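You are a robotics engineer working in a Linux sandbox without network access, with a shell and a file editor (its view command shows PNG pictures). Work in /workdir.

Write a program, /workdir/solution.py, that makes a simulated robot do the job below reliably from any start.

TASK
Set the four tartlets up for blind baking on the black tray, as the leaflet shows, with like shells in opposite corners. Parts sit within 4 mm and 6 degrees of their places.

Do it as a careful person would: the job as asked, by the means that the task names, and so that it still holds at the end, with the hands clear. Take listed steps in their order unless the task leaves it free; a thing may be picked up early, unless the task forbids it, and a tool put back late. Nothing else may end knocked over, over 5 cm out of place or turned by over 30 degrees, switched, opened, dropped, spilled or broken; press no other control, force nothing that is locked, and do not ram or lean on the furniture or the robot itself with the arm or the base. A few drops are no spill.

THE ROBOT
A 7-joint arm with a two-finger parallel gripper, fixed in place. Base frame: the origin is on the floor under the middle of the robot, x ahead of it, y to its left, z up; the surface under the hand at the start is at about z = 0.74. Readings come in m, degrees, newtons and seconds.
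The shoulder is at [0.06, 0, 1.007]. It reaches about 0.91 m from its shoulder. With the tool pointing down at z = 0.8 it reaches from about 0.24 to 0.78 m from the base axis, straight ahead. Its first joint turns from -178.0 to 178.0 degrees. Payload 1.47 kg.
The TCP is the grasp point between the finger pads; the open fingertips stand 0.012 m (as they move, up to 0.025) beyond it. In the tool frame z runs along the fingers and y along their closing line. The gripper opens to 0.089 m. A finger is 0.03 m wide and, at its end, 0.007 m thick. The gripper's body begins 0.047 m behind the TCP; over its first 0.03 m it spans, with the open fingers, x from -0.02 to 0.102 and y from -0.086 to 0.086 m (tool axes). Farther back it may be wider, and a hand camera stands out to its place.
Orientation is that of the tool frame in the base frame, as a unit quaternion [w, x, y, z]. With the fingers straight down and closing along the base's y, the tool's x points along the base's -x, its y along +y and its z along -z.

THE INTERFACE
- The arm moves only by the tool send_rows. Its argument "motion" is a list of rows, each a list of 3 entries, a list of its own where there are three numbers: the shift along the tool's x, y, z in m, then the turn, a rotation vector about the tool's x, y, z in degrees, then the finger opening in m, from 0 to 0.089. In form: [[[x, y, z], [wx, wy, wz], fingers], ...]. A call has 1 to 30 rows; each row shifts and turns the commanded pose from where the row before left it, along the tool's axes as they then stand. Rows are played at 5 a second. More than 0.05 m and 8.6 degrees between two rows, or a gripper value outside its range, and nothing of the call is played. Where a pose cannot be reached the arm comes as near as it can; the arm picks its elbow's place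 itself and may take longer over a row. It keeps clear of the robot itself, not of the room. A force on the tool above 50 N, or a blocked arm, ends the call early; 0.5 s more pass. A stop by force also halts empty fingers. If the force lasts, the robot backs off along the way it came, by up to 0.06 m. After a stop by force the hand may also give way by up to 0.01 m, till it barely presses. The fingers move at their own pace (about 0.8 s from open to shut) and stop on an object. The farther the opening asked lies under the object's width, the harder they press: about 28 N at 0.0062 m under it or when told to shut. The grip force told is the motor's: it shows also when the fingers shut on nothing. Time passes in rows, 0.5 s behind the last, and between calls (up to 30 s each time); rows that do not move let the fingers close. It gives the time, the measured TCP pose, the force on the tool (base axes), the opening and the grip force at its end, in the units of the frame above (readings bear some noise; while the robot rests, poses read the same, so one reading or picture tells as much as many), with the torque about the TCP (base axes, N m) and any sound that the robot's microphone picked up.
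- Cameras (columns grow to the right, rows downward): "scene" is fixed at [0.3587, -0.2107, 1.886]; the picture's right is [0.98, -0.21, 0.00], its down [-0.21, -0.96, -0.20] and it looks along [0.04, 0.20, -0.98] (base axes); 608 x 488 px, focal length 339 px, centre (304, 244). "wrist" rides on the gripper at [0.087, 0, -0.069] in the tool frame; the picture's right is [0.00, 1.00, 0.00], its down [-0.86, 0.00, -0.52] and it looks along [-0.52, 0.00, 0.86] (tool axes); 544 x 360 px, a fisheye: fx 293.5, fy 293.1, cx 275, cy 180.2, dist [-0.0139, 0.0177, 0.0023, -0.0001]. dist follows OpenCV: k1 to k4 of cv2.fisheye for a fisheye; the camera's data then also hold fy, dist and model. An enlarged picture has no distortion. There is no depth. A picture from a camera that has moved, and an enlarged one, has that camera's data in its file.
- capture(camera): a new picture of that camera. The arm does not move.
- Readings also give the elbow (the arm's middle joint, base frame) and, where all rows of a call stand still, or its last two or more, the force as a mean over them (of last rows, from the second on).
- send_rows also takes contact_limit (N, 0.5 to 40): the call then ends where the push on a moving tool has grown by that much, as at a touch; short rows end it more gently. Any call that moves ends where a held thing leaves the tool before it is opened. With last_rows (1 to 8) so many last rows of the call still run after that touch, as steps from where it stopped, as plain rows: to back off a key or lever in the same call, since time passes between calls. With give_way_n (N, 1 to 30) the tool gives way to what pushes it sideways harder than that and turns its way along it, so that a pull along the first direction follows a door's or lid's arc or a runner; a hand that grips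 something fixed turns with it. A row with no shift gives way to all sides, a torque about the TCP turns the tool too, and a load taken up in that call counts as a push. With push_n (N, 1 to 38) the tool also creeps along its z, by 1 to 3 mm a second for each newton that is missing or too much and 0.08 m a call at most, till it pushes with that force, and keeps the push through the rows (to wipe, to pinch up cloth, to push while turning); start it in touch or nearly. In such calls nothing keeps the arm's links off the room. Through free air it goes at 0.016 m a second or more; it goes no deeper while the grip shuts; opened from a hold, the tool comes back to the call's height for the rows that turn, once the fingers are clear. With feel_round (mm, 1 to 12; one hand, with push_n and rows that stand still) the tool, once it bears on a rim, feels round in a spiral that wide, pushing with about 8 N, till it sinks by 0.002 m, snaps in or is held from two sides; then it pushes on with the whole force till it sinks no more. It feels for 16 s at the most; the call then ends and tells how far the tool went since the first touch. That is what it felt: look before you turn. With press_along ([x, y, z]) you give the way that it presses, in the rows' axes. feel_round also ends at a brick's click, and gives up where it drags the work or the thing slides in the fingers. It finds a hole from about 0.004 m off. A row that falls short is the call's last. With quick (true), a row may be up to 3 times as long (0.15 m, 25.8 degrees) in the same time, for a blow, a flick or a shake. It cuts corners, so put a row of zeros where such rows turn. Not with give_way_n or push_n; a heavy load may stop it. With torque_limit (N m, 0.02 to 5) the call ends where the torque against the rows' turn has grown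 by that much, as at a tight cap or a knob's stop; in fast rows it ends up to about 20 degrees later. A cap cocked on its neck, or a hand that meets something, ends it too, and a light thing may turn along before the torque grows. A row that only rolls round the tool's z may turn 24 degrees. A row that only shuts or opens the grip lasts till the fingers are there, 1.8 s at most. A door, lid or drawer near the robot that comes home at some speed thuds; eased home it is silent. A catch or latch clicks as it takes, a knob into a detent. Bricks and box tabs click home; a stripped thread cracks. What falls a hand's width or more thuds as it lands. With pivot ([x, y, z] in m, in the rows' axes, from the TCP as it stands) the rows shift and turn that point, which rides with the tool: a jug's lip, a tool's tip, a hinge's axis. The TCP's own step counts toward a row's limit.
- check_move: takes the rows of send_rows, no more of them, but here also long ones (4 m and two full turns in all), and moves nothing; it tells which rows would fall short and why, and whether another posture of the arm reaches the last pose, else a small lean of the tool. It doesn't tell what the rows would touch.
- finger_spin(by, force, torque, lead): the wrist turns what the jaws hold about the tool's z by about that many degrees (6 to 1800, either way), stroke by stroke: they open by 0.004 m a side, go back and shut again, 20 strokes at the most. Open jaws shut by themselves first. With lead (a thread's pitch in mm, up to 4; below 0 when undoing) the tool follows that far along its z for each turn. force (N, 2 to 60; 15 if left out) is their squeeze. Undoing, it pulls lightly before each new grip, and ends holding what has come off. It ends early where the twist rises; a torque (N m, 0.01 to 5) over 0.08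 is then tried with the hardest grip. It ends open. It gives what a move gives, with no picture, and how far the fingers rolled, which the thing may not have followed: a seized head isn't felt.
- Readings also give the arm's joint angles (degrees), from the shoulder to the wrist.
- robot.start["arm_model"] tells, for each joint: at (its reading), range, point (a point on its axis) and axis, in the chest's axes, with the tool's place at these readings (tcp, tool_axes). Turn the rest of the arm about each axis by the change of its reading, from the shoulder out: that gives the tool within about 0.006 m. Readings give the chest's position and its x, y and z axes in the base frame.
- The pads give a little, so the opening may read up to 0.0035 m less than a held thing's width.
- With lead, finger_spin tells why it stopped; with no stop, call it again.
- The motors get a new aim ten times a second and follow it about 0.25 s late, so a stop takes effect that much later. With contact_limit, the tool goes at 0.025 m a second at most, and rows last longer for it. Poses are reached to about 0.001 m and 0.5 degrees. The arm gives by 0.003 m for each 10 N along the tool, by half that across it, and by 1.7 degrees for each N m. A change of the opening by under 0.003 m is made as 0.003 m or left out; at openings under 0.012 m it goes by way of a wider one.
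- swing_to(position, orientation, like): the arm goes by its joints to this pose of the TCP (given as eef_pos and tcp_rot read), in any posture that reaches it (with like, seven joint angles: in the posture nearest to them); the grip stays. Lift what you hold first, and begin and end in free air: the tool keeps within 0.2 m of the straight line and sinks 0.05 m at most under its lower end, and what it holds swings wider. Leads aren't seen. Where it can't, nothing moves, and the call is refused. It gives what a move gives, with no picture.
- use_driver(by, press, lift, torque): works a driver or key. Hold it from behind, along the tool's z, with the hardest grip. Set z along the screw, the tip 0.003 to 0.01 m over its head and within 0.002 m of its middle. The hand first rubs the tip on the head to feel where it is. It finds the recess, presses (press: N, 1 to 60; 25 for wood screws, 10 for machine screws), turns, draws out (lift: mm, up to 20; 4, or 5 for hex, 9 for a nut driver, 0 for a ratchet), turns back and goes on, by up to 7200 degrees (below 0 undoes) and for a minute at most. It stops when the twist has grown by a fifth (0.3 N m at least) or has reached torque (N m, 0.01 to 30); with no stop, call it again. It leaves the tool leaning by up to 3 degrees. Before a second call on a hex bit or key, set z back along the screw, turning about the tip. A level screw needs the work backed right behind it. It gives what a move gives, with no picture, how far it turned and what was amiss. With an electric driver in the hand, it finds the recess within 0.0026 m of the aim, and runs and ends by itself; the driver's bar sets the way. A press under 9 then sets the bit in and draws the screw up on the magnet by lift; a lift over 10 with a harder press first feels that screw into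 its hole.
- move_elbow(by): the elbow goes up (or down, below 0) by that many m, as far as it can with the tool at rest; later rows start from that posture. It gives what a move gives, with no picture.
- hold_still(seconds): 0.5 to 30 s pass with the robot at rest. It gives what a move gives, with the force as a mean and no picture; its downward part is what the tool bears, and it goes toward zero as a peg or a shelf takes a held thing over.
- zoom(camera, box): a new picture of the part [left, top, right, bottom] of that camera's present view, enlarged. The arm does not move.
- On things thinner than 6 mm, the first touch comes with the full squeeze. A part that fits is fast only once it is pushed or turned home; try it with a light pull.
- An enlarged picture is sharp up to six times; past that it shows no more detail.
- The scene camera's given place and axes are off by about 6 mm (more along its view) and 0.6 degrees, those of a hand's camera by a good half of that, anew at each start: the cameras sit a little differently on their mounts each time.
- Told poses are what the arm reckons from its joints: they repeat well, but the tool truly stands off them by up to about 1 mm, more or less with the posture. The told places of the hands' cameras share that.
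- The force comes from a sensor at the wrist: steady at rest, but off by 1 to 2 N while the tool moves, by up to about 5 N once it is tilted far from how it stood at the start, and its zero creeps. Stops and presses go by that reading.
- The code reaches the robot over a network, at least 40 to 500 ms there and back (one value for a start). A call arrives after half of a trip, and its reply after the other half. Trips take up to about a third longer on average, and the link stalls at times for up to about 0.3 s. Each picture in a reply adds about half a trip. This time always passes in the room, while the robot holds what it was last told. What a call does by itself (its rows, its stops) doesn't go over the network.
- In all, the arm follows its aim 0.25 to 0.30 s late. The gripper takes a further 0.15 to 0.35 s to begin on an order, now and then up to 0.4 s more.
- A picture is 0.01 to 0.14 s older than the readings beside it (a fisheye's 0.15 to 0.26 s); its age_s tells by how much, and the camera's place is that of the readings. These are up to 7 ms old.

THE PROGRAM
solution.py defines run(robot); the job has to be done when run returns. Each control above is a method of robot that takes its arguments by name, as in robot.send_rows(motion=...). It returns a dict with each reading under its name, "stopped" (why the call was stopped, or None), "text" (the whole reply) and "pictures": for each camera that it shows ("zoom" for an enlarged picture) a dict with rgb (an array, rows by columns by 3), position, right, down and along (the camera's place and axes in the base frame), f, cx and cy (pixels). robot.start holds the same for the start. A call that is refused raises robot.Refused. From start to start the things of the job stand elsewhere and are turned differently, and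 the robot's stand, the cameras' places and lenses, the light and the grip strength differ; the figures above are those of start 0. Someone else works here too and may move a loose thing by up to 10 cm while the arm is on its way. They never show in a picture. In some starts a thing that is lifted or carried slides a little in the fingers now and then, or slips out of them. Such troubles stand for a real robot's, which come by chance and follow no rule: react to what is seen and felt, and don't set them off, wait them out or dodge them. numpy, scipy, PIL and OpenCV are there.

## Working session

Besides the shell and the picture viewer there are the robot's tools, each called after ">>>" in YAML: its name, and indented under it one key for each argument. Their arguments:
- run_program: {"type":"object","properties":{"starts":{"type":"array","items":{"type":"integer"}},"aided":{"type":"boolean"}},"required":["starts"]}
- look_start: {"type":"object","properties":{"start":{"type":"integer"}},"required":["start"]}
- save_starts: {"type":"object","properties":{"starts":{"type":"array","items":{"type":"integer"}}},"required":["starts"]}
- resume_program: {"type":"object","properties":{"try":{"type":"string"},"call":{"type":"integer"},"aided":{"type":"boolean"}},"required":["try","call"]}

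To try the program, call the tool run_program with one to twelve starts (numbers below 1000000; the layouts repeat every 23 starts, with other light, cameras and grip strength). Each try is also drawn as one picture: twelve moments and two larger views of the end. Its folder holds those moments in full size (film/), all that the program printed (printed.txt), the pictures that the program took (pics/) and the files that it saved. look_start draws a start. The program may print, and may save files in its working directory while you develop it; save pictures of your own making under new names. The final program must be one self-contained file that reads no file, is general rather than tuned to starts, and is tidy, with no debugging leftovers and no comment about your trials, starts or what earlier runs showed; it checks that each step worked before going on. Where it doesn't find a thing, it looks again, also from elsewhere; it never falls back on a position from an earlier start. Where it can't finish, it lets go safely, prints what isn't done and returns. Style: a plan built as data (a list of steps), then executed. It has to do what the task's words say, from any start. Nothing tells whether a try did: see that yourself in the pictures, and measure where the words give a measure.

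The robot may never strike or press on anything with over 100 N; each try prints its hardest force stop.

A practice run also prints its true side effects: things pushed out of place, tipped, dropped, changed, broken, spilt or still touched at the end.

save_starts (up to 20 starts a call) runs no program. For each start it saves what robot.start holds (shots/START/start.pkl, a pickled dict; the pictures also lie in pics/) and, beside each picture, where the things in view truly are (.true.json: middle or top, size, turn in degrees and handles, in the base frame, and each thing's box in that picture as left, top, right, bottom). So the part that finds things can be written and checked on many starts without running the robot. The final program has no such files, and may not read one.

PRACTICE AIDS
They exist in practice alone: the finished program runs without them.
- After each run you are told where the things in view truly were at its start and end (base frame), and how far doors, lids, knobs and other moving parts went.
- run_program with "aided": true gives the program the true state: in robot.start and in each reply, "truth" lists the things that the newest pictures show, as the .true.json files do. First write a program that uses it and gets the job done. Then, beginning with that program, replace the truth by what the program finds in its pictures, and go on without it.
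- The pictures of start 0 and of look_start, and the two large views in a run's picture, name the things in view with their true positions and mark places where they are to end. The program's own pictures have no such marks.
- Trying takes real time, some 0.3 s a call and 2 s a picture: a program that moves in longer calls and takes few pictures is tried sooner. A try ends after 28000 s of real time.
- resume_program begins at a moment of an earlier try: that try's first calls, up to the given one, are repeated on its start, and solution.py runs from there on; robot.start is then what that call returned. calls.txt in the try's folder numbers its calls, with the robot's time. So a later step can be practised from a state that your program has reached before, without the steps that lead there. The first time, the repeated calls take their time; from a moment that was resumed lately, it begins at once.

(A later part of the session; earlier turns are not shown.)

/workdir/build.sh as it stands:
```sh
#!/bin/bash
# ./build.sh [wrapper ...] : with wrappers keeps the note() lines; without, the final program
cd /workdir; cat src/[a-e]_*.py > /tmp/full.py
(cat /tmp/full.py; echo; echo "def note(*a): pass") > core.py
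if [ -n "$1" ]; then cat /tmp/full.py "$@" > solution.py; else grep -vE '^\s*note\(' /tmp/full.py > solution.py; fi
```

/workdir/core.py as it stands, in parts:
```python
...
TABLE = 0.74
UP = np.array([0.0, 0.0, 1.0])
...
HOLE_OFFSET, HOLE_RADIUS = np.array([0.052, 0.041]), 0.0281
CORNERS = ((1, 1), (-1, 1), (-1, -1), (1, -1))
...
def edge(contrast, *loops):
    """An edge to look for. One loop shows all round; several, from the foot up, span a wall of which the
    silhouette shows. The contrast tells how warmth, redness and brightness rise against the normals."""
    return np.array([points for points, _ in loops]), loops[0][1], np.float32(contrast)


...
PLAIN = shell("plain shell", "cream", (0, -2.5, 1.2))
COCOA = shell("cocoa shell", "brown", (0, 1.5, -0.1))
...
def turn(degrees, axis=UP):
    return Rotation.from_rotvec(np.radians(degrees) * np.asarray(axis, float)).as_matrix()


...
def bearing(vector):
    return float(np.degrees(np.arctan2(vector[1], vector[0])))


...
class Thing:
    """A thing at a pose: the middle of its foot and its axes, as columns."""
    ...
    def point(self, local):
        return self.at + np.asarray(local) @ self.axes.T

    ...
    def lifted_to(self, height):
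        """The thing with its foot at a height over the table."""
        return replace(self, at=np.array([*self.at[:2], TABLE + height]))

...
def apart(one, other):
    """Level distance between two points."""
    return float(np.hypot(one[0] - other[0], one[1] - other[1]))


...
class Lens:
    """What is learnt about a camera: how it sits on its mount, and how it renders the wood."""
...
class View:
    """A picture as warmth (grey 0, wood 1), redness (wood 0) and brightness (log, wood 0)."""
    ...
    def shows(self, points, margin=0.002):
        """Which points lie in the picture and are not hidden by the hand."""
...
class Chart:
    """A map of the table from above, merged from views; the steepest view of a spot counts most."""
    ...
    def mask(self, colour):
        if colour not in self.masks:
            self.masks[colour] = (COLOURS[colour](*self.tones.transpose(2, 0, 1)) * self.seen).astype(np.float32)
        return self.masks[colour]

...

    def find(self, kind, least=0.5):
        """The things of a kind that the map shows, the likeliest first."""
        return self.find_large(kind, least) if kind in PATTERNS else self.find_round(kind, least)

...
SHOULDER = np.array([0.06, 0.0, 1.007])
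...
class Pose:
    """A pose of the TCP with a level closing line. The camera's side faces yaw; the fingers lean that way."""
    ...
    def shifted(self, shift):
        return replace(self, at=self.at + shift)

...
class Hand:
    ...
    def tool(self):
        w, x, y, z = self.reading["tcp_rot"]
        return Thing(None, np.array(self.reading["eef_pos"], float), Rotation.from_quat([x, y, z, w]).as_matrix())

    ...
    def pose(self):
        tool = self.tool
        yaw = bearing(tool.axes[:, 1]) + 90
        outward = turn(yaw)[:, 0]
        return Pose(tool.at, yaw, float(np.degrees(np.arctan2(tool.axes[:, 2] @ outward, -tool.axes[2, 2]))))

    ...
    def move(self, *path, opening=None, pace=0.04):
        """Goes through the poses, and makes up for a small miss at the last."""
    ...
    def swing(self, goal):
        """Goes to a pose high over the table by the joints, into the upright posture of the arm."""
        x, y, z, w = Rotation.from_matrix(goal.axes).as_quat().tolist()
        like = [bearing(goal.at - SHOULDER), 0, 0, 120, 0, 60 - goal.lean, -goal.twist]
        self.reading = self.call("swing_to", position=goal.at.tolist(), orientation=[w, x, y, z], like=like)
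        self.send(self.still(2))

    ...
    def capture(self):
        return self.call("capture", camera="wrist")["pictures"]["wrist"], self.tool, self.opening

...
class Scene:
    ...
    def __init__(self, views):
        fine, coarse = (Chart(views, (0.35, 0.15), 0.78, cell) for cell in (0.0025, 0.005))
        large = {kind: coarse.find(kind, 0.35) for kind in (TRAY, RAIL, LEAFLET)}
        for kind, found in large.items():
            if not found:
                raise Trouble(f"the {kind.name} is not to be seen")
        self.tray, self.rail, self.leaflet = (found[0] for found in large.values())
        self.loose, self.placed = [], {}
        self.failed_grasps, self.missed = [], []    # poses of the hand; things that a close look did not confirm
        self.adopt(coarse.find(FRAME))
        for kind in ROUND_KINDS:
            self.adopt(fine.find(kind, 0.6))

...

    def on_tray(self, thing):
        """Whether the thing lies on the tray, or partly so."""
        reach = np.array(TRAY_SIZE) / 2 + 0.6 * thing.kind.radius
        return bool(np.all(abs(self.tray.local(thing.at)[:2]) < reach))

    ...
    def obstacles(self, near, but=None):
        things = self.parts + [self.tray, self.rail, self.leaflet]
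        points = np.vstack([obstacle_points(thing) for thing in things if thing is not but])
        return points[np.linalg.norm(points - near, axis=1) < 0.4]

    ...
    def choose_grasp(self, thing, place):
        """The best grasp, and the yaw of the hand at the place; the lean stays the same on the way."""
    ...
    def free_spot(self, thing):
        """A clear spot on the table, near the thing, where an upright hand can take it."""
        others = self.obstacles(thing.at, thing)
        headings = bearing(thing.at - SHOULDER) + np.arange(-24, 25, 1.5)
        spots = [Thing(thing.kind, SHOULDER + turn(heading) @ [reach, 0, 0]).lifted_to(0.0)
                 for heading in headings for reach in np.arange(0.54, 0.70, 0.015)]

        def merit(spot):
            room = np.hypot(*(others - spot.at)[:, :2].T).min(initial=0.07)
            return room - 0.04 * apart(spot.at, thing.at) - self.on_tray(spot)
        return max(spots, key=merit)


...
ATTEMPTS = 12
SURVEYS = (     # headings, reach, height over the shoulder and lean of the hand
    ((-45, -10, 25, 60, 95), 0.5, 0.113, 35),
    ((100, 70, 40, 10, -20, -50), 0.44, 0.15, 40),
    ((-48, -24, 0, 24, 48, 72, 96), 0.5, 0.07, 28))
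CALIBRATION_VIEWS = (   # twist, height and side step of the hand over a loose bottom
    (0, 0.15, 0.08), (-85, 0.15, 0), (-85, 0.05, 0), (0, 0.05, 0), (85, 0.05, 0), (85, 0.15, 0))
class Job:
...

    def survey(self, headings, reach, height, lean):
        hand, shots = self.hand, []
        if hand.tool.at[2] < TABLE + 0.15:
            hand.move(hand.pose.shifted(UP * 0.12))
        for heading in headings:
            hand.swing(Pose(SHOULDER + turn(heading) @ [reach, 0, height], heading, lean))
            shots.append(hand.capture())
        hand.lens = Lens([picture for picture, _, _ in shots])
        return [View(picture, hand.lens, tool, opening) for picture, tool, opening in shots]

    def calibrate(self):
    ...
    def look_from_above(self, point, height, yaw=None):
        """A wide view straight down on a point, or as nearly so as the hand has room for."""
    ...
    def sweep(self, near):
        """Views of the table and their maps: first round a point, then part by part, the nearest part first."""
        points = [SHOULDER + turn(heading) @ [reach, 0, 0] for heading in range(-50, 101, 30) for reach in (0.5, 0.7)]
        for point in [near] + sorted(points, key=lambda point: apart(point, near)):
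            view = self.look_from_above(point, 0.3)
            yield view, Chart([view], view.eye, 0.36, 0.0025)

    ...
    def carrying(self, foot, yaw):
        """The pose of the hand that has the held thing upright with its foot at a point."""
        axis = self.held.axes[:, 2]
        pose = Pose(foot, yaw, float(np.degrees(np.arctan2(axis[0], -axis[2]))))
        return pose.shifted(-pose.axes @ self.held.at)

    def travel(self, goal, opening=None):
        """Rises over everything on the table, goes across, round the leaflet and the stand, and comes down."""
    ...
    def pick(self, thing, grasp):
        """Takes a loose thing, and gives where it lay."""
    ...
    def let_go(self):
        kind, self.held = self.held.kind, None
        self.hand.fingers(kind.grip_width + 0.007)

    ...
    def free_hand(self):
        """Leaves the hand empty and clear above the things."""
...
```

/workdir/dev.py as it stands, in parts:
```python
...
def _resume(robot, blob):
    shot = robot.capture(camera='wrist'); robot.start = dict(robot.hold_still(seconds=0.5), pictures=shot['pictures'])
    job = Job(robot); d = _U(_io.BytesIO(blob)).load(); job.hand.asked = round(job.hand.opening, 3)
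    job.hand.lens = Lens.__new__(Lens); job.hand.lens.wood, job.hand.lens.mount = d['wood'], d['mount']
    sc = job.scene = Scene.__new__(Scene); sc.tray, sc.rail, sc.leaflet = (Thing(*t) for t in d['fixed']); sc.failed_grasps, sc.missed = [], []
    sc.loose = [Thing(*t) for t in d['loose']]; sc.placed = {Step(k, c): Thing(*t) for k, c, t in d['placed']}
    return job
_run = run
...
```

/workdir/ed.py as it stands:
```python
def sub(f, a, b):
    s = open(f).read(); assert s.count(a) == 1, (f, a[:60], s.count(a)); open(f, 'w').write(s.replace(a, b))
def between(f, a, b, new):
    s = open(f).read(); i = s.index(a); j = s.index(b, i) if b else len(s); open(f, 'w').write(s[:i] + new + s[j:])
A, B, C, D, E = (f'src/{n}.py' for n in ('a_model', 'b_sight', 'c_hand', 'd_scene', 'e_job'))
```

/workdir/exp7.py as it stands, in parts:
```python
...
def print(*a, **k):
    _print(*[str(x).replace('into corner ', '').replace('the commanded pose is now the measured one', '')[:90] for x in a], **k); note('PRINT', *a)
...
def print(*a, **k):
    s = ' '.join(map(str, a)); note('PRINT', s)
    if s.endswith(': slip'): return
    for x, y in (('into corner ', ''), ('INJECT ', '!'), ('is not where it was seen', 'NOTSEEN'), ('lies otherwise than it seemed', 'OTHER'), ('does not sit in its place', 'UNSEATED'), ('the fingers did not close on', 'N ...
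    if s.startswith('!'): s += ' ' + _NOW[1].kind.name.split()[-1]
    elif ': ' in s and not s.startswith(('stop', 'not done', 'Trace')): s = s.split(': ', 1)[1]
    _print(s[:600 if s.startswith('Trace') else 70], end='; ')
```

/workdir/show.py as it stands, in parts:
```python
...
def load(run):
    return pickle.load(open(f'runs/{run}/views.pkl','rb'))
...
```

```bash
cd /workdir; cat runs/034_start18/pics/224_zoom.json; echo; sed -n 176,204p runs/034_start18/calls.txt | tr '\n' ';'; echo; grep -n -B8 -A3 'held thing left' runs/035_start18/trace.txt | cut -c1-230 | head -30; grep -h 'IN ' runs/035_start18/trace.txt | awk '{print $1,$2,$6,$7,$8,$9,$10,$11,$12}' | grep -i 'cocoa\|plain' | head -30
```

```text
{"position": [0.6742, -0.0389, 0.9038], "right": [-0.0789, -0.9969, 0.0046], "down": [-0.8506, 0.0698, 0.5212], "along": [-0.5198, 0.0371, -0.8535], "f": 451.6, "cx": 273.7, "cy": 238.5, "age_s": 0.218}
176 350.8 s send_rows;177 352.0 s send_rows;178 354.0 s send_rows;179 354.0 s zoom;180 358.4 s send_rows;181 358.4 s zoom;182 359.9 s send_rows;183 362.5 s send_rows;184 363.8 s send_rows;185 369.5 s send_rows;186 370.9 s send_rows;187 370.9 s zoom;188 372.9 s send_rows;189 378.1 s send_rows;190 379.3 s send_rows;191 381.3 s send_rows;192 381.4 s zoom;193 385.0 s send_rows;194 385.1 s capture;195 387.8 s send_rows;196 387.9 s zoom;197 391.2 s send_rows;198 391.2 s zoom;199 394.9 s send_rows;200 397.5 s send_rows;201 399.7 s send_rows;202 401.6 s send_rows;203 404.2 s send_rows;204 404.2 s capture;
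233-97 move send_rows 4  t194.0 p[0.4974, 0.5221, 0.7934] F[0.1, 0.2, 0.1] T[-0.04, 0.01, 0.0] o0.0756 g0.2 q[41, 54, 14, 65, -13, 61, 6]  
234-98 zoom
235-   # view 29
236-   # fit 29 tin 2 [0.4978 0.5229 0.74  ] yaw 0.0 tilt 0.0 q 0.91
237-   # examined [0.4978 0.5229 0.74  ] 0.0 0.9125
238-99 move send_rows 4  t195.5 p[0.4978, 0.5231, 0.7932] F[0.2, 0.2, 0.1] T[-0.03, 0.04, 0.0] o0.0697 g0.1 q[41, 54, 14, 64, -13, 61, 6]  
239-100 feel send_rows 10  t198.1 p[0.498, 0.5233, 0.7719] F[-0.1, 0.2, 0.3] T[-0.04, -0.01, 0.0] o0.0697 g0.2 q[41, 56, 13, 64, -13, 59, 6]  
240-101 fingers send_rows 1 IN fluted ti [-1  2 23] tilt0 t199.4 p[0.4981, 0.5236, 0.7723] F[-0.1, 0.0, 2.0] T[-0.06, -0.02, 0.0] o0.0571 g18.5 q[41, 56, 13, 64, -13, 59, 6]  
241:102 move send_rows 28  t202.7 p[0.5905, 0.3166, 0.8317] F[-0.2, 0.3, -0.1] T[-0.02, -0.03, 0.0] o0.0507 g0.0 q[23, 37, 9, 88, -6, 55, 6] stopped in row 13: the held thing left the tool; the commanded pose is now the measured o
242:   # TROUBLE the hand was stopped in row 13: the held thing left the tool; the commanded pose is now the measured one
243-   # STEP tin into corner (1, -1)
244-103 move send_rows 10  t205.3 p[0.5574, 0.2971, 0.9358] F[0.5, -0.1, -0.1] T[0.01, 0.06, 0.03] o0.0876 g0.1 q[18, 7, 12, 127, -3, 14, 2]  
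245-104 capture
181 fingers cocoa tar [ 0 1 26] tilt0
182 move cocoa tar [ 1 1 26] tilt0
184 move cocoa tar [ 1 0 26] tilt1
185 feel cocoa tar [ 0 1 26] tilt0
193 fingers plain tar [ 0 1 26] tilt0
194 move plain tar [ 0 1 26] tilt0
196 move plain tar [ 1 1 26] tilt0
197 feel plain tar [ 0 1 26] tilt0
206 fingers cocoa tar [ 0 1 26] tilt0
207 move cocoa tar [ 1 1 27] tilt0
209 move cocoa tar [ 0 1 27] tilt0
210 feel cocoa tar [-1 1 27] tilt0 t417.0
218 fingers plain tar [ 1 1 26] tilt0
219 move plain tar [ 1 2 26] tilt1
221 move plain tar [ 1 2 26] tilt0
222 feel plain tar [ 1 1 26] tilt0
249 feel plain tar [ 0 1 39] tilt0
261 feel cocoa tar [ 1 1 39] tilt0
```

```bash
cd /workdir && cat > solution.py <<'E'
def run(robot):
    s = robot.start
    print({k: s.get(k) for k in ('eef_pos', 'tcp_rot', 'opening', 'gripper_force')})
    r = robot.capture(camera='wrist')
    print([(x['centre'], x.get('turn'), x.get('tilt'), [k for k in x if k not in ('centre','name','tilt','turn','box','size')]) for x in r['truth'] if 'cocoa' in x['name']])
    print(robot.hold_still(seconds=0.5)['text'][:330])
E
```

```text
(no output)
```

>>> resume_program:
  try: "034_start18"
  call: 187
  aided: true

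```text
start 18: the program ran to its end; ended at 372 s after 2 calls; force stops 0; side effects: tartlet shell2 is still touched; picture: runs/036_start18/film.png
truly, at the start (base frame, m): baking tray middle [0.579, 0.016, 0.749], turned -93.0 degrees; tin frame middle [0.547, 0.301, 0.76], turned 79.0 degrees; fluted tin middle [0.39, 0.236, 0.749], turned -8.0 degrees; fluted tin middle [0.409, 0.037, 0.749], turned 90.0 degrees; fluted tin middle [0.499, 0.522, 0.749], turned 153.0 degrees; fluted tin middle [0.387, 0.126, 0.749], turned -117.0 degrees; loose bottom middle [0.368, -0.112, 0.755], turned -85.0 degrees; loose bottom middle [0.374, -0.188, 0.755], turned -85.0 degrees; loose bottom middle [0.38, -0.264, 0.755], turned -85.0 degrees; loose bottom middle [0.386, -0.339, 0.755], turned -85.0 degrees; plain tartlet shell middle [0.517, -0.158, 0.749], turned 139.0 degrees; cocoa tartlet shell middle [0.506, -0.247, 0.749], turned -134.0 degrees; cocoa tartlet shell middle [0.575, -0.44, 0.749], turned -20.0 degrees; plain tartlet shell middle [0.611, -0.158, 0.749], turned -22.0 degrees; pie weight middle [0.445, -0.043, 0.757], turned -87.0 degrees; pie weight middle [0.759, -0.395, 0.757], turned -73.0 degrees
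truly, at the end (base frame, m): baking tray middle [0.579, 0.016, 0.749], turned -93.0 degrees; tin frame middle [0.579, 0.016, 0.764], turned 88.0 degrees; fluted tin middle [0.617, -0.038, 0.753], turned -39.0 degrees; fluted tin middle [0.536, -0.035, 0.753], turned 86.0 degrees; fluted tin middle [0.621, 0.066, 0.753], turned 104.0 degrees; fluted tin middle [0.54, 0.07, 0.753], turned -147.0 degrees; loose bottom middle [0.618, -0.038, 0.747], turned -20.0 degrees; loose bottom middle [0.622, 0.066, 0.747], turned -2.0 degrees; plain tartlet shell middle [0.536, -0.035, 0.757], turned 160.0 degrees; cocoa tartlet shell middle [0.541, 0.069, 0.757], turned -110.0 degrees; cocoa tartlet shell middle [0.588, -0.034, 0.809], turned 11.0 degrees; plain tartlet shell middle [0.611, -0.158, 0.749], turned -22.0 degrees; pie weight middle [0.445, -0.043, 0.757], turned -87.0 degrees; pie weight middle [0.759, -0.395, 0.757], turned -73.0 degrees; pie weight middle [0.454, -0.344, 0.757], turned -72.0 degrees; pie weight middle [0.693, -0.171, 0.757], turned 29.0 degrees
{'eef_pos': [0.5875, -0.0328, 0.8351], 'tcp_rot': [0.002, 0.999, -0.039, -0.003], 'opening': 0.0507, 'gripper_force': 5.7}
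[([0.541, 0.069, 0.757], None, 0, ['yaw', 'foot_top_z']), ([0.588, -0.034, 0.809], None, 1, ['yaw', 'foot_top_z'])]
time_s: 372.1
eef_pos: [0.5875, -0.0328, 0.8351]
tcp_rot: [0.002, 0.999, -0.039, -0.003]
ft_force: [0.0, -0.2, -0.3]
mean force: [0.0, -0.15, -0.24]
wrist_torque: [0.02, 0.0, 0.0]
opening: 0.0507
gripper_force: 5.6
joint angles: [0.1, 20.7, -3.8, 113.0, 1.6, 46.6, -0.1]
elbow: [0.2119, -0.003, 1.2631]
chest position: [-0.0001, -
```

>>> resume_program:
  try: "034_start18"
  call: 203
  aided: true

```text
start 18: the program ran to its end; ended at 405 s after 2 calls; force stops 0; side effects: tartlet shell2 broken; picture: runs/037_start18/film.png
truly, at the start (base frame, m): baking tray middle [0.579, 0.016, 0.749], turned -93.0 degrees; tin frame middle [0.547, 0.301, 0.76], turned 79.0 degrees; fluted tin middle [0.39, 0.236, 0.749], turned -8.0 degrees; fluted tin middle [0.409, 0.037, 0.749], turned 90.0 degrees; fluted tin middle [0.499, 0.522, 0.749], turned 153.0 degrees; fluted tin middle [0.387, 0.126, 0.749], turned -117.0 degrees; loose bottom middle [0.368, -0.112, 0.755], turned -85.0 degrees; loose bottom middle [0.374, -0.188, 0.755], turned -85.0 degrees; loose bottom middle [0.38, -0.264, 0.755], turned -85.0 degrees; loose bottom middle [0.386, -0.339, 0.755], turned -85.0 degrees; plain tartlet shell middle [0.517, -0.158, 0.749], turned 139.0 degrees; cocoa tartlet shell middle [0.506, -0.247, 0.749], turned -134.0 degrees; cocoa tartlet shell middle [0.575, -0.44, 0.749], turned -20.0 degrees; plain tartlet shell middle [0.611, -0.158, 0.749], turned -22.0 degrees; pie weight middle [0.445, -0.043, 0.757], turned -87.0 degrees; pie weight middle [0.759, -0.395, 0.757], turned -73.0 degrees
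truly, at the end (base frame, m): baking tray middle [0.579, 0.016, 0.749], turned -93.0 degrees; tin frame middle [0.579, 0.016, 0.764], turned 88.0 degrees; fluted tin middle [0.618, -0.037, 0.753], turned -39.0 degrees; fluted tin middle [0.536, -0.035, 0.753], turned 86.0 degrees; fluted tin middle [0.621, 0.066, 0.753], turned 104.0 degrees; fluted tin middle [0.54, 0.07, 0.753], turned -147.0 degrees; loose bottom middle [0.618, -0.038, 0.747], turned -20.0 degrees; loose bottom middle [0.622, 0.066, 0.747], turned -2.0 degrees; plain tartlet shell middle [0.535, -0.035, 0.757], turned 160.0 degrees; cocoa tartlet shell middle [0.541, 0.069, 0.757], turned -110.0 degrees; cocoa tartlet shell middle [0.587, -0.038, 0.771], turned 10.0 degrees; plain tartlet shell middle [0.611, -0.158, 0.749], turned -22.0 degrees; pie weight middle [0.445, -0.043, 0.757], turned -87.0 degrees; pie weight middle [0.759, -0.395, 0.757], turned -73.0 degrees; pie weight middle [0.454, -0.344, 0.757], turned -72.0 degrees; pie weight middle [0.693, -0.171, 0.757], turned 29.0 degrees
{'eef_pos': [0.558, -0.0589, 0.9355], 'tcp_rot': [0.017, 0.962, -0.058, 0.266], 'opening': 0.0876, 'gripper_force': 0.0}
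[([0.541, 0.069, 0.757], None, 0, ['yaw', 'foot_top_z']), ([0.587, -0.038, 0.771], None, 22, ['yaw', 'foot_top_z'])]
time_s: 405.3
eef_pos: [0.558, -0.0589, 0.9355]
tcp_rot: [0.017, 0.962, -0.058, 0.266]
ft_force: [0.0, -0.1, 0.1]
mean force: [0.13, -0.06, 0.04]
wrist_torque: [0.0, 0.02, 0.0]
opening: 0.0876
gripper_force: 0.1
joint angles: [6.7, -6.9, -14.1, 143.3, -6.1, 12.6, 4.8]
elbow: [0.0769, -0.0108, 1.304]
chest position: [-0.0001, -0.
```

>>> resume_program:
  try: "034_start18"
  call: 201
  aided: true

```text
start 18: the program ran to its end; ended at 401 s after 2 calls; force stops 0; side effects: tartlet tin0 is still touched; tartlet shell2 is still touched; picture: runs/038_start18/film.png
truly, at the start (base frame, m): baking tray middle [0.579, 0.016, 0.749], turned -93.0 degrees; tin frame middle [0.547, 0.301, 0.76], turned 79.0 degrees; fluted tin middle [0.39, 0.236, 0.749], turned -8.0 degrees; fluted tin middle [0.409, 0.037, 0.749], turned 90.0 degrees; fluted tin middle [0.499, 0.522, 0.749], turned 153.0 degrees; fluted tin middle [0.387, 0.126, 0.749], turned -117.0 degrees; loose bottom middle [0.368, -0.112, 0.755], turned -85.0 degrees; loose bottom middle [0.374, -0.188, 0.755], turned -85.0 degrees; loose bottom middle [0.38, -0.264, 0.755], turned -85.0 degrees; loose bottom middle [0.386, -0.339, 0.755], turned -85.0 degrees; plain tartlet shell middle [0.517, -0.158, 0.749], turned 139.0 degrees; cocoa tartlet shell middle [0.506, -0.247, 0.749], turned -134.0 degrees; cocoa tartlet shell middle [0.575, -0.44, 0.749], turned -20.0 degrees; plain tartlet shell middle [0.611, -0.158, 0.749], turned -22.0 degrees; pie weight middle [0.445, -0.043, 0.757], turned -87.0 degrees; pie weight middle [0.759, -0.395, 0.757], turned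 -73.0 degrees
truly, at the end (base frame, m): baking tray middle [0.579, 0.016, 0.749], turned -93.0 degrees; tin frame middle [0.579, 0.016, 0.764], turned 88.0 degrees; fluted tin middle [0.618, -0.037, 0.753], turned -39.0 degrees; fluted tin middle [0.536, -0.035, 0.753], turned 86.0 degrees; fluted tin middle [0.621, 0.066, 0.753], turned 104.0 degrees; fluted tin middle [0.54, 0.07, 0.753], turned -147.0 degrees; loose bottom middle [0.622, 0.066, 0.747], turned -2.0 degrees; plain tartlet shell middle [0.536, -0.035, 0.757], turned 160.0 degrees; cocoa tartlet shell middle [0.541, 0.069, 0.757], turned -110.0 degrees; cocoa tartlet shell middle [0.619, -0.038, 0.757], turned 10.0 degrees; plain tartlet shell middle [0.611, -0.158, 0.749], turned -22.0 degrees; pie weight middle [0.445, -0.043, 0.757], turned -87.0 degrees; pie weight middle [0.759, -0.395, 0.757], turned -73.0 degrees; pie weight middle [0.454, -0.344, 0.757], turned -72.0 degrees; pie weight middle [0.693, -0.171, 0.757], turned 29.0 degrees; leaflet middle [0.8, 0.096, 0.873], turned -90.0 degrees
{'eef_pos': [0.62, -0.037, 0.7851], 'tcp_rot': [0.0, 0.993, -0.122, -0.002], 'opening': 0.0493, 'gripper_force': 3.1}
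[([0.619, -0.038, 0.757], None, 0, ['yaw', 'foot_top_z'])]
time_s: 400.8
eef_pos: [0.6199, -0.037, 0.7841]
tcp_rot: [0.0, 0.993, -0.122, -0.003]
ft_force: [0.1, 0.1, -0.1]
mean force: [-0.08, 0.1, 2.56]
wrist_torque: [-0.03, 0.02, 0.0]
opening: 0.0568
gripper_force: 0.0
joint angles: [5.6, 31.7, -10.4, 105.9, 8.0, 43.4, 4.9]
elbow: [0.2579, 0.0102, 1.229]
chest position: [-0.0001, -0.0,
```

>>> resume_program:
  try: "034_start18"
  call: 202
  aided: true

```text
start 18: the program ran to its end; ended at 403 s after 2 calls; force stops 0; side effects: tartlet shell2 broken; picture: runs/039_start18/film.png
truly, at the start (base frame, m): baking tray middle [0.579, 0.016, 0.749], turned -93.0 degrees; tin frame middle [0.547, 0.301, 0.76], turned 79.0 degrees; fluted tin middle [0.39, 0.236, 0.749], turned -8.0 degrees; fluted tin middle [0.409, 0.037, 0.749], turned 90.0 degrees; fluted tin middle [0.499, 0.522, 0.749], turned 153.0 degrees; fluted tin middle [0.387, 0.126, 0.749], turned -117.0 degrees; loose bottom middle [0.368, -0.112, 0.755], turned -85.0 degrees; loose bottom middle [0.374, -0.188, 0.755], turned -85.0 degrees; loose bottom middle [0.38, -0.264, 0.755], turned -85.0 degrees; loose bottom middle [0.386, -0.339, 0.755], turned -85.0 degrees; plain tartlet shell middle [0.517, -0.158, 0.749], turned 139.0 degrees; cocoa tartlet shell middle [0.506, -0.247, 0.749], turned -134.0 degrees; cocoa tartlet shell middle [0.575, -0.44, 0.749], turned -20.0 degrees; plain tartlet shell middle [0.611, -0.158, 0.749], turned -22.0 degrees; pie weight middle [0.445, -0.043, 0.757], turned -87.0 degrees; pie weight middle [0.759, -0.395, 0.757], turned -73.0 degrees
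truly, at the end (base frame, m): baking tray middle [0.579, 0.016, 0.749], turned -93.0 degrees; tin frame middle [0.579, 0.016, 0.764], turned 88.0 degrees; fluted tin middle [0.618, -0.037, 0.753], turned -39.0 degrees; fluted tin middle [0.536, -0.035, 0.753], turned 86.0 degrees; fluted tin middle [0.621, 0.066, 0.753], turned 104.0 degrees; fluted tin middle [0.54, 0.07, 0.753], turned -147.0 degrees; loose bottom middle [0.618, -0.038, 0.747], turned -20.0 degrees; loose bottom middle [0.622, 0.066, 0.747], turned -2.0 degrees; plain tartlet shell middle [0.535, -0.035, 0.757], turned 160.0 degrees; cocoa tartlet shell middle [0.541, 0.069, 0.757], turned -110.0 degrees; cocoa tartlet shell middle [0.587, -0.038, 0.771], turned 10.0 degrees; plain tartlet shell middle [0.611, -0.158, 0.749], turned -22.0 degrees; pie weight middle [0.445, -0.043, 0.757], turned -87.0 degrees; pie weight middle [0.759, -0.395, 0.757], turned -73.0 degrees; pie weight middle [0.454, -0.344, 0.757], turned -72.0 degrees; pie weight middle [0.693, -0.171, 0.757], turned 29.0 degrees
{'eef_pos': [0.5961, -0.0646, 0.8355], 'tcp_rot': [-0.003, 0.99, -0.14, -0.003], 'opening': 0.0484, 'gripper_force': 0.1}
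[([0.541, 0.069, 0.757], None, 0, ['yaw', 'foot_top_z']), ([0.587, -0.038, 0.771], None, 22, ['yaw', 'foot_top_z'])]
time_s: 402.7
eef_pos: [0.5959, -0.0649, 0.8354]
tcp_rot: [-0.002, 0.99, -0.141, -0.003]
ft_force: [0.2, 0.4, 0.1]
mean force: [0.22, 0.4, 0.04]
wrist_torque: [-0.07, 0.03, 0.0]
opening: 0.0484
gripper_force: 0.0
joint angles: [4.3, 23.1, -12.3, 109.9, 6.8, 48.1, 4.6]
elbow: [0.2219, 0.0009, 1.256]
chest position: [-0.0001, -0.0
```

```bash
cd /workdir; grep -l _resume *.py; cat exp6.py | head -30; grep -n 'state at call\|STEP' runs/035_start18/trace.txt | sed -n 20,34p; grep -h -B3 'INJECT' runs/02[356]*/trace.txt | grep -i 'IN .*\(cocoa\|plain\)' | cut -c1-140
```

```text
dev.py

# fault injection: drop every disc off-centre on its first try so that it wedges
_sight = Job.sight_socket; _N = Counter(); _check = Job.check_round
def _sight_socket(self, view, step):
    place = _sight(self, view, step); self._true_place = place
    if step.kind is BOTTOM:
        _N[step] += 1; a = 70 * sum(_N.values()) + self.hand.pose.yaw
        return replace(place, at=place.at + turn(a)[:, 1] * 0.0035)
    return place
Job.sight_socket = _sight_socket
def _check_round(self, step, view, place):
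    if _sys._getframe(1).f_code.co_name == 'set_round': place = self._true_place
    if step.kind is BOTTOM and _ROBOT.truth:
        x = min((x for x in _ROBOT.truth if 'loose' in x['name']), key=lambda x: apart(x['centre'], place.at)); print('T', x['centre'][2], x['tilt'], end='; ')
    return _check(self, step, view, place)
Job.check_round = _check_round
del PLAN[9:]
Scene.missing = lambda self, kind: {FRAME: 1, TIN: 4, BOTTOM: 4}.get(kind, 4 if kind is WEIGHT else 2) - sum(t.kind is kind for t in self.parts)
339:   # STEP loose bottom into corner (-1, 1)
340:   # state at call 133
369:   # STEP loose bottom into corner (-1, -1)
370:   # state at call 148
395:   # STEP loose bottom into corner (1, -1)
397:   # state at call 161
423:   # STEP cocoa shell into corner (1, 1)
452:   # STEP cocoa shell into corner (1, 1)
453:   # state at call 176
478:   # STEP plain shell into corner (-1, 1)
479:   # state at call 188
503:   # STEP cocoa shell into corner (-1, -1)
504:   # state at call 200
529:   # STEP plain shell into corner (1, -1)
530:   # state at call 213
230 fingers send_rows 1 IN cocoa tar [ 0  0 26] tilt0 t543.9 p[0.5591, -0.3406, 0.7753] F[-0.4, -0.3, 0.2] T[0.05, -0.02, 0.01] o0.0507 g4.5
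231 move send_rows 5 IN cocoa tar [-1  0 26] tilt0 t545.8 p[0.5584, -0.3407, 0.8034] F[-0.2, -0.2, -0.6] T[0.04, -0.01, 0.01] o0.0507 g5.3 q
257 fingers send_rows 1 IN plain tar [ 0 -1 26] tilt0 t605.3 p[0.4498, -0.369, 0.7751] F[0.1, 0.2, 0.7] T[-0.01, 0.04, 0.01] o0.0504 g5.5 q[
258 move send_rows 4 IN plain tar [ 0  0 26] tilt0 t607.0 p[0.4498, -0.369, 0.7947] F[-0.3, -0.1, -0.7] T[0.02, -0.03, 0.01] o0.0504 g4.4 q[
345 move send_rows 6 IN plain tar [ 1 -1 27] tilt0 t817.2 p[0.5948, -0.1579, 0.8349] F[-0.3, -0.2, -0.9] T[0.03, -0.01, 0.02] o0.0512 g5.7 q
346 move send_rows 11 IN plain tar [ 0 -1 26] tilt0 t820.3 p[0.6167, 0.0195, 0.8345] F[-0.2, 0.1, -0.7] T[-0.01, 0.0, 0.02] o0.0512 g5.5 q[3
242 fingers send_rows 1 IN cocoa tar [ 0  1 26] tilt0 t497.2 p[0.6372, 0.0268, 0.7754] F[-0.2, -0.5, 0.7] T[0.08, 0.01, 0.01] o0.0508 g4.9 q
243 move send_rows 5 IN cocoa tar [-1  0 26] tilt1 t498.8 p[0.6378, 0.0269, 0.8031] F[-0.1, -0.1, 0.0] T[0.03, 0.0, 0.01] o0.0508 g5.0 q[-10
267 fingers send_rows 1 IN plain tar [ 0  0 26] tilt0 t542.9 p[0.5514, -0.0006, 0.7752] F[-0.1, 0.1, 0.7] T[0.03, 0.03, 0.01] o0.0508 g6.0 q
268 move send_rows 4 IN plain tar [-1  0 26] tilt1 t544.4 p[0.5516, -0.0004, 0.7952] F[-0.1, -0.1, 0.0] T[0.05, 0.01, 0.01] o0.0508 g6.3 q[-
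304 move send_rows 6 IN plain tar [-1  0 26] tilt1 t618.4 p[0.7816, -0.0865, 0.8349] F[0.0, 0.1, -0.1] T[0.01, 0.01, 0.0] o0.0504 g5.8 q[-12
305 move send_rows 14 IN plain tar [-2  1 26] tilt5 t621.8 p[0.6926, 0.1478, 0.8346] F[-0.1, -0.2, -0.2] T[0.06, 0.01, 0.01] o0.05 g5.5 q[-2
224 move send_rows 6 IN plain tar [ 1  0 26] tilt0 t448.5 p[0.4601, -0.0166, 0.8337] F[-0.2, 0.0, -0.2] T[0.0, -0.03, 0.0] o0.0505 g4.6 q[44
225 move send_rows 4 IN plain tar [ 1  0 26] tilt0 t449.9 p[0.4723, 0.0023, 0.8351] F[-0.2, 0.1, -0.5] T[-0.02, -0.03, 0.0] o0.0505 g5.1 q[4
249 move send_rows 6 IN cocoa tar [ 0  0 27] tilt0 t491.8 p[0.5779, -0.0841, 0.835] F[-0.4, 0.0, -0.7] T[0.0, -0.07, 0.0] o0.0508 g4.6 q[33,
250 move send_rows 6 IN cocoa tar [ 0  0 27] tilt0 t493.6 p[0.5972, -0.029, 0.8356] F[-0.4, -0.3, -0.2] T[0.04, -0.06, 0.01] o0.0508 g4.7 q[
273 move send_rows 6 IN plain tar [ 0  0 26] tilt1 t539.1 p[0.7041, -0.0899, 0.835] F[-0.8, -0.2, -0.3] T[0.03, -0.12, 0.0] o0.0512 g5.5 q[2
274 move send_rows 17 IN plain tar [-1  0 25] tilt0 t543.1 p[0.6544, 0.2091, 0.8344] F[-0.4, 0.1, 0.1] T[-0.01, -0.06, 0.0] o0.0512 g5.3 q[4
238 fingers send_rows 1 IN cocoa tar [ 0  1 27] tilt1 t505.0 p[0.5672, -0.4667, 0.7759] F[0.1, -0.2, 0.5] T[0.01, 0.06, 0.0] o0.0512 g6.0 q[
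239 move send_rows 5 IN cocoa tar [ 0  0 27] tilt0 t506.8 p[0.5679, -0.467, 0.8007] F[0.2, -0.4, -0.4] T[0.07, 0.02, 0.01] o0.0512 g6.4 q[-3
265 fingers send_rows 1 IN plain tar [-2  0 26] tilt0 t561.6 p[0.6651, -0.4381, 0.7753] F[0.1, -0.1, 0.2] T[0.03, 0.02, 0.0] o0.0507 g5.3 q[
266 move send_rows 4 IN plain tar [-1  0 26] tilt0 t563.2 p[0.6658, -0.4378, 0.7948] F[0.0, -0.4, -0.2] T[0.07, 0.0, 0.01] o0.0507 g5.2 q[-3
300 fingers send_rows 1 IN cocoa tar [ 1  0 26] tilt0 t687.4 p[0.6398, -0.3567, 0.7752] F[1.0, 0.6, 0.9] T[-0.07, 0.14, -0.01] o0.0509 g4.6 
301 move send_rows 4 IN cocoa tar [ 1  1 27] tilt0 t689.1 p[0.6395, -0.3566, 0.7966] F[0.7, 0.8, 0.0] T[-0.12, 0.12, -0.02] o0.0509 g4.9 q[-
326 fingers send_rows 1 IN plain tar [-1  0 26] tilt0 t745.8 p[0.7809, -0.0861, 0.7752] F[0.7, 0.8, 0.3] T[-0.11, 0.1, -0.02] o0.0506 g5.1 q
327 move send_rows 4 IN plain tar [ 0  0 27] tilt0 t747.5 p[0.7799, -0.0863, 0.7966] F[0.7, 1.0, -0.2] T[-0.15, 0.1, -0.03] o0.0506 g5.7 q[-
387 fingers send_rows 1 IN cocoa tar [-1  0 27] tilt0 t790.4 p[0.5687, 0.2178, 0.7759] F[0.2, 0.3, 0.9] T[-0.07, 0.03, -0.01] o0.0508 g6.7 q
388 move send_rows 5 IN cocoa tar [-1  1 26] tilt0 t792.0 p[0.5685, 0.2178, 0.8034] F[0.5, -0.2, 0.5] T[0.02, 0.05, -0.02] o0.0508 g6.2 q[12
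```

```bash
cd /workdir && cat > mkres.py <<'E'
"""mkres.py RUN CALL exp.py : solution.py that resumes the job's state and runs experiment(job)"""
import sys, pickle, subprocess
blob = pickle.load(open(f'runs/{sys.argv[1]}/states.pkl','rb'))[int(sys.argv[2])]
open('tmp/res.py','w').write(f"_BLOB = {blob!r}\n" + open(sys.argv[3]).read() + "\ndef _run(robot):\n    experiment(_resume(robot, _BLOB))\n")
subprocess.run(['./build.sh','dev.py',*sys.argv[4:],'tmp/res.py'])
E
cat > exp9.py <<'E'
def experiment(job):
    hand, scene = job.hand, job.scene
    for h, thing in zip((.03, .04, .05, .065), [t for t in scene.loose if t.kind in (PLAIN, COCOA)]):
        try:
            grasp, _ = scene.choose_grasp(thing, thing)
            job.pick(thing, grasp)
            hand.move(hand.pose.shifted(UP * h), pace=.02)
            job.let_go(); print(thing.kind.name, np.round(thing.at[:2], 2), h, end='; ')
            job.free_hand()
        except Trouble as e: print(e); job.free_hand()
E
python mkres.py 035_start18 176 exp9.py
```

```text
(no output)
```

>>> resume_program:
  try: "035_start18"
  call: 176
  aided: true

```text
start 18: the program ran to its end; ended at 398 s after 33 calls; force stops 0; side effects: none; picture: runs/040_start18/film.png
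truly, at the start (base frame, m): baking tray middle [0.579, 0.016, 0.749], turned -93.0 degrees; tin frame middle [0.547, 0.301, 0.76], turned 79.0 degrees; fluted tin middle [0.39, 0.236, 0.749], turned -8.0 degrees; fluted tin middle [0.409, 0.037, 0.749], turned 90.0 degrees; fluted tin middle [0.499, 0.522, 0.749], turned 153.0 degrees; fluted tin middle [0.387, 0.126, 0.749], turned -117.0 degrees; loose bottom middle [0.368, -0.112, 0.755], turned -85.0 degrees; loose bottom middle [0.374, -0.188, 0.755], turned -85.0 degrees; loose bottom middle [0.38, -0.264, 0.755], turned -85.0 degrees; loose bottom middle [0.386, -0.339, 0.755], turned -85.0 degrees; plain tartlet shell middle [0.517, -0.158, 0.749], turned 139.0 degrees; cocoa tartlet shell middle [0.506, -0.247, 0.749], turned -134.0 degrees; cocoa tartlet shell middle [0.575, -0.44, 0.749], turned -20.0 degrees; plain tartlet shell middle [0.611, -0.158, 0.749], turned -22.0 degrees; pie weight middle [0.445, -0.043, 0.757], turned -87.0 degrees; pie weight middle [0.759, -0.395, 0.757], turned -73.0 degrees
truly, at the end (base frame, m): baking tray middle [0.579, 0.016, 0.749], turned -93.0 degrees; tin frame middle [0.579, 0.016, 0.764], turned 87.0 degrees; fluted tin middle [0.617, -0.037, 0.753], turned -38.0 degrees; fluted tin middle [0.536, -0.034, 0.753], turned 86.0 degrees; fluted tin middle [0.622, 0.066, 0.753], turned 106.0 degrees; fluted tin middle [0.54, 0.07, 0.753], turned -146.0 degrees; loose bottom middle [0.54, 0.07, 0.747], turned 2.0 degrees; loose bottom middle [0.536, -0.034, 0.747], turned -16.0 degrees; loose bottom middle [0.618, -0.037, 0.747], turned -19.0 degrees; loose bottom middle [0.622, 0.066, 0.747], turned -13.0 degrees; plain tartlet shell middle [0.515, -0.158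, 0.749], turned 139.0 degrees; cocoa tartlet shell middle [0.506, -0.247, 0.749], turned -132.0 degrees; cocoa tartlet shell middle [0.573, -0.436, 0.749], turned -22.0 degrees; plain tartlet shell middle [0.61, -0.16, 0.749], turned -23.0 degrees; pie weight middle [0.445, -0.043, 0.757], turned -87.0 degrees; pie weight middle [0.759, -0.395, 0.757], turned -73.0 degrees
plain shell [ 0.61 -0.16] 0.03; plain shell [ 0.52 -0.16] 0.04; cocoa shell [ 0.58 -0.44] 0.05; cocoa shell [ 0.51 -0.25] 0.065;
```

```bash
cd /workdir && cat > exp9.py <<'E'
def experiment(job):
    hand, scene = job.hand, job.scene
    for h, corner, thing in zip((.034, .042, .05, .06), CORNERS, [t for t in scene.loose if t.kind in (PLAIN, COCOA)]):
        try:
            grasp, _ = scene.choose_grasp(thing, thing)
            job.pick(thing, grasp)
            way = {(1,1):(0,-1),(-1,1):(1,0),(-1,-1):(-.7,-.7),(1,-1):(-1,0)}[corner]
            p = scene.tray.point([*(HOLE_OFFSET * corner + .027 * np.array(way)), h])
            job.travel(job.carrying(p, bearing(p - SHOULDER)))
            job.let_go(); print(thing.kind.name, np.round(thing.at[:2], 2), h, end='; ')
            job.free_hand()
        except Trouble as e: print(e); job.free_hand()
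    job.look_from_above(scene.tray.at, .19)
    print([(x['centre'], x['tilt']) for x in _ROBOT.truth if 'shell' in x['name']])
E
python mkres.py 035_start18 176 exp9.py
```

```text
(no output)
```

>>> resume_program:
  try: "035_start18"
  call: 176
  aided: true

```text
start 18: the program ran to its end; ended at 414 s after 35 calls; force stops 0; side effects: none; picture: runs/041_start18/film.png
truly, at the start (base frame, m): baking tray middle [0.579, 0.016, 0.749], turned -93.0 degrees; tin frame middle [0.547, 0.301, 0.76], turned 79.0 degrees; fluted tin middle [0.39, 0.236, 0.749], turned -8.0 degrees; fluted tin middle [0.409, 0.037, 0.749], turned 90.0 degrees; fluted tin middle [0.499, 0.522, 0.749], turned 153.0 degrees; fluted tin middle [0.387, 0.126, 0.749], turned -117.0 degrees; loose bottom middle [0.368, -0.112, 0.755], turned -85.0 degrees; loose bottom middle [0.374, -0.188, 0.755], turned -85.0 degrees; loose bottom middle [0.38, -0.264, 0.755], turned -85.0 degrees; loose bottom middle [0.386, -0.339, 0.755], turned -85.0 degrees; plain tartlet shell middle [0.517, -0.158, 0.749], turned 139.0 degrees; cocoa tartlet shell middle [0.506, -0.247, 0.749], turned -134.0 degrees; cocoa tartlet shell middle [0.575, -0.44, 0.749], turned -20.0 degrees; plain tartlet shell middle [0.611, -0.158, 0.749], turned -22.0 degrees; pie weight middle [0.445, -0.043, 0.757], turned -87.0 degrees; pie weight middle [0.759, -0.395, 0.757], turned -73.0 degrees
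truly, at the end (base frame, m): baking tray middle [0.579, 0.016, 0.749], turned -93.0 degrees; tin frame middle [0.579, 0.016, 0.764], turned 87.0 degrees; fluted tin middle [0.617, -0.037, 0.753], turned -38.0 degrees; fluted tin middle [0.536, -0.034, 0.753], turned 86.0 degrees; fluted tin middle [0.622, 0.066, 0.753], turned 106.0 degrees; fluted tin middle [0.54, 0.07, 0.753], turned -146.0 degrees; loose bottom middle [0.54, 0.07, 0.747], turned 2.0 degrees; loose bottom middle [0.536, -0.034, 0.747], turned -16.0 degrees; loose bottom middle [0.618, -0.037, 0.747], turned -19.0 degrees; loose bottom middle [0.622, 0.066, 0.747], turned -13.0 degrees; plain tartlet shell middle [0.536, -0.007, 0.771], turned 158.0 degrees; cocoa tartlet shell middle [0.621, 0.04, 0.771], turned -100.0 degrees; cocoa tartlet shell middle [0.64, -0.063, 0.769], turned 16.0 degrees; plain tartlet shell middle [0.571, 0.069, 0.771], turned 1.0 degrees; pie weight middle [0.445, -0.043, 0.757], turned -87.0 degrees; pie weight middle [0.759, -0.395, 0.757], turned -73.0 degrees
plain shell [ 0.61 -0.16] 0.034; plain shell [ 0.52 -0.16] 0.042; cocoa shell [ 0.58 -0.44] 0.05; cocoa shell [ 0.51 -0.25] 0.06; [([0.536, -0.007, 0.771], 0), ([0.621, 0.04, 0.771], 0), ([0.64, -0.063, 0.769], 22), ([0.571, 0.069, 0.771], 19)]
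```

```bash
cd /workdir; PYTHONPATH=. python - <<'E'
from ed import *
sub(B,'''    def find(self, kind, least=0.5):''','''    def hull(self, colour):
        """The corners of the convex outline round the largest patch of a colour."""
        patches = cv2.findContours(np.uint8(self.mask(colour) > 0.5), cv2.RETR_EXTERNAL, cv2.CHAIN_APPROX_SIMPLE)[0]
        columns, rows = cv2.convexHull(max(patches, key=cv2.contourArea))[:, 0].T
        return np.float32(self.points[rows, columns, :2])

    def find(self, kind, least=0.5):''')
sub(D,'''        fine, coarse = (Chart(views, (0.35, 0.15), 0.78, cell) for cell in (0.0025, 0.005))
''','''        middle = np.mean([view.eye for view in views], axis=0)
        fine, coarse = (Chart(views, middle, 0.8, cell) for cell in (0.0025, 0.005))
''')
sub(D,'''        self.loose, self.placed = [], {}
''','''        self.table = coarse.hull("wood")
        self.loose, self.placed = [], {}
''')
sub(D,'''    def on_tray(self, thing):''','''    def table_spots(self, step, reaches, margin):
        """Points round the shoulder, a step in heading apart, that lie so far within the table's edge."""
        points = (SHOULDER + turn(heading) @ [reach, 0, 0] for heading in np.arange(-180, 180, step) for reach in reaches)
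        return [point for point in points if cv2.pointPolygonTest(self.table, point[:2].tolist(), True) > margin]

    def on_tray(self, thing):''')
sub(D,'''        others = self.obstacles(thing.at, thing)
        headings = bearing(thing.at - SHOULDER) + np.arange(-24, 25, 1.5)
        spots = [Thing(thing.kind, SHOULDER + turn(heading) @ [reach, 0, 0]).lifted_to(0.0)
                 for heading in headings for reach in np.arange(0.54, 0.70, 0.015)]
''','''        others = self.obstacles(thing.at, thing)
        points = self.table_spots(1.5, np.arange(0.54, 0.70, 0.015), 0.06)
        spots = [Thing(thing.kind, point).lifted_to(0.0) for point in points if apart(point, thing.at) < 0.33]
''')
sub(E,'''SURVEYS = (     # headings, reach, height over the shoulder and lean of the hand
    ((-45, -10, 25, 60, 95), 0.5, 0.113, 35),
    ((100, 70, 40, 10, -20, -50), 0.44, 0.15, 40),
    ((-48, -24, 0, 24, 48, 72, 96), 0.5, 0.07, 28))
''','''SURVEYS = (     # step in heading, reach, height over the shoulder and lean of the hand
    (33, 0.5, 0.113, 35), (28, 0.44, 0.15, 40), (23, 0.5, 0.07, 28))
''')
sub(E,'''    def survey(self, headings, reach, height, lean):
        hand, shots = self.hand, []
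        if hand.tool.at[2] < TABLE + 0.15:
            hand.move(hand.pose.shifted(UP * 0.12))
        for heading in headings:
            hand.swing(Pose(SHOULDER + turn(heading) @ [reach, 0, height], heading, lean))
            shots.append(hand.capture())
        hand.lens = Lens([picture for picture, _, _ in shots])
        return [View(picture, hand.lens, tool, opening) for picture, tool, opening in shots]
''','''    def survey(self, step, reach, height, lean):
        """Wide views round the shoulder: where the hand is, and on to either side for as long as the table shows."""
        hand, shots, headings = self.hand, [], [bearing(self.hand.tool.at - SHOULDER)]
        if hand.tool.at[2] < TABLE + 0.15:
            hand.move(hand.pose.shifted(UP * 0.12))

        def table_at(heading):
            patch = Chart(views, SHOULDER + turn(heading) @ [0.62, 0, 0], 0.18, 0.005)
            return abs(heading) < 170 and patch.mask("wood").mean() > 0.25
        while True:
            hand.swing(Pose(SHOULDER + turn(headings[-1]) @ [reach, 0, height], headings[-1], lean))
            shots.append(hand.capture())
            hand.lens = Lens([picture for picture, _, _ in shots])
            views = [View(picture, hand.lens, tool, opening) for picture, tool, opening in shots]
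            further = [heading for heading in (min(headings) - step, max(headings) + step) if table_at(heading)]
            if not further:
                return views
            headings.append(further[0])
''')
sub(E,'''        points = [SHOULDER + turn(heading) @ [reach, 0, 0] for heading in range(-50, 101, 30) for reach in (0.5, 0.7)]
''','''        points = self.scene.table_spots(22.5, (0.48, 0.7), 0.03)
''')
E
python - <<'E'
import pickle, json, glob, numpy as np
for L in range(23):
    try: s=pickle.load(open(f'/workdir/shots/{L}/start.pkl','rb'))
    except Exception as e: print(L,'-'); continue
    p=np.array(s['eef_pos']); t=json.load(open(f'/workdir/shots/{L}/pics/000_scene.true.json')); t=t['things'] if isinstance(t,dict) else t
    b=[np.degrees(np.arctan2(x['centre'][1],x['centre'][0]-.06)) for x in t]
    print(L,'hand',round(np.degrees(np.arctan2(p[1],p[0]-.06))),round(np.hypot(p[1],p[0]-.06),2),p[2],'things',round(min(b)),round(max(b)), 'q',[int(q) for q in s['joint angles']])
E
```

```text
0 hand -22 0.42 1.0042 things -43 53 q [-47, -12, 23, 122, 5, 68, 153]
1 hand -55 0.33 1.0075 things -44 57 q [-54, -29, 0, 137, 0, 71, 125]
2 hand 42 0.49 1.0131 things -7 94 q [39, 2, 2, 106, 0, 71, -138]
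3 hand 11 0.4 0.9872 things -32 60 q [92, -41, -64, 124, -37, 78, -136]
4 hand -25 0.46 0.9873 things -50 54 q [-24, -1, 0, 115, 0, 66, 154]
5 hand 30 0.48 0.9983 things -32 54 q [24, 1, 5, 110, 0, 68, -150]
6 hand 89 0.46 1.0161 things 1 97 q [86, -4, 1, 113, 0, 70, -91]
7 hand 0 0.37 1.0721 things 6 88 q [78, -45, -52, 117, -34, 93, -146]
8 hand 18 0.42 1.0229 things -5 92 q [95, -32, -62, 118, -29, 79, -136]
9 hand -6 0.33 1.0716 things 1 93 q [69, -53, -46, 123, -35, 97, -147]
10 hand 9 0.4 0.9907 things 10 97 q [90, -43, -64, 124, -39, 80, -138]
11 hand -8 0.37 1.0838 things 2 96 q [-85, -43, 52, 115, 33, 94, 139]
12 -
13 -
14 -
15 -
16 -
17 -
18 -
19 -
20 -
21 -
22 -
```

>>> save_starts:
  starts: [12,13,14,15,16,17,18,19,20,21,22]

```text
shots/12: start.pkl, pics/000_scene.true.json, pics/000_wrist.true.json
shots/13: start.pkl, pics/000_scene.true.json, pics/000_wrist.true.json
shots/14: start.pkl, pics/000_scene.true.json, pics/000_wrist.true.json
shots/15: start.pkl, pics/000_scene.true.json, pics/000_wrist.true.json
shots/16: start.pkl, pics/000_scene.true.json, pics/000_wrist.true.json
shots/17: start.pkl, pics/000_scene.true.json, pics/000_wrist.true.json
shots/18: start.pkl, pics/000_scene.true.json, pics/000_wrist.true.json
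shots/19: start.pkl, pics/000_scene.true.json, pics/000_wrist.true.json
shots/20: start.pkl, pics/000_scene.true.json, pics/000_wrist.true.json
shots/21: start.pkl, pics/000_scene.true.json, pics/000_wrist.true.json
shots/22: start.pkl, pics/000_scene.true.json, pics/000_wrist.true.json
```

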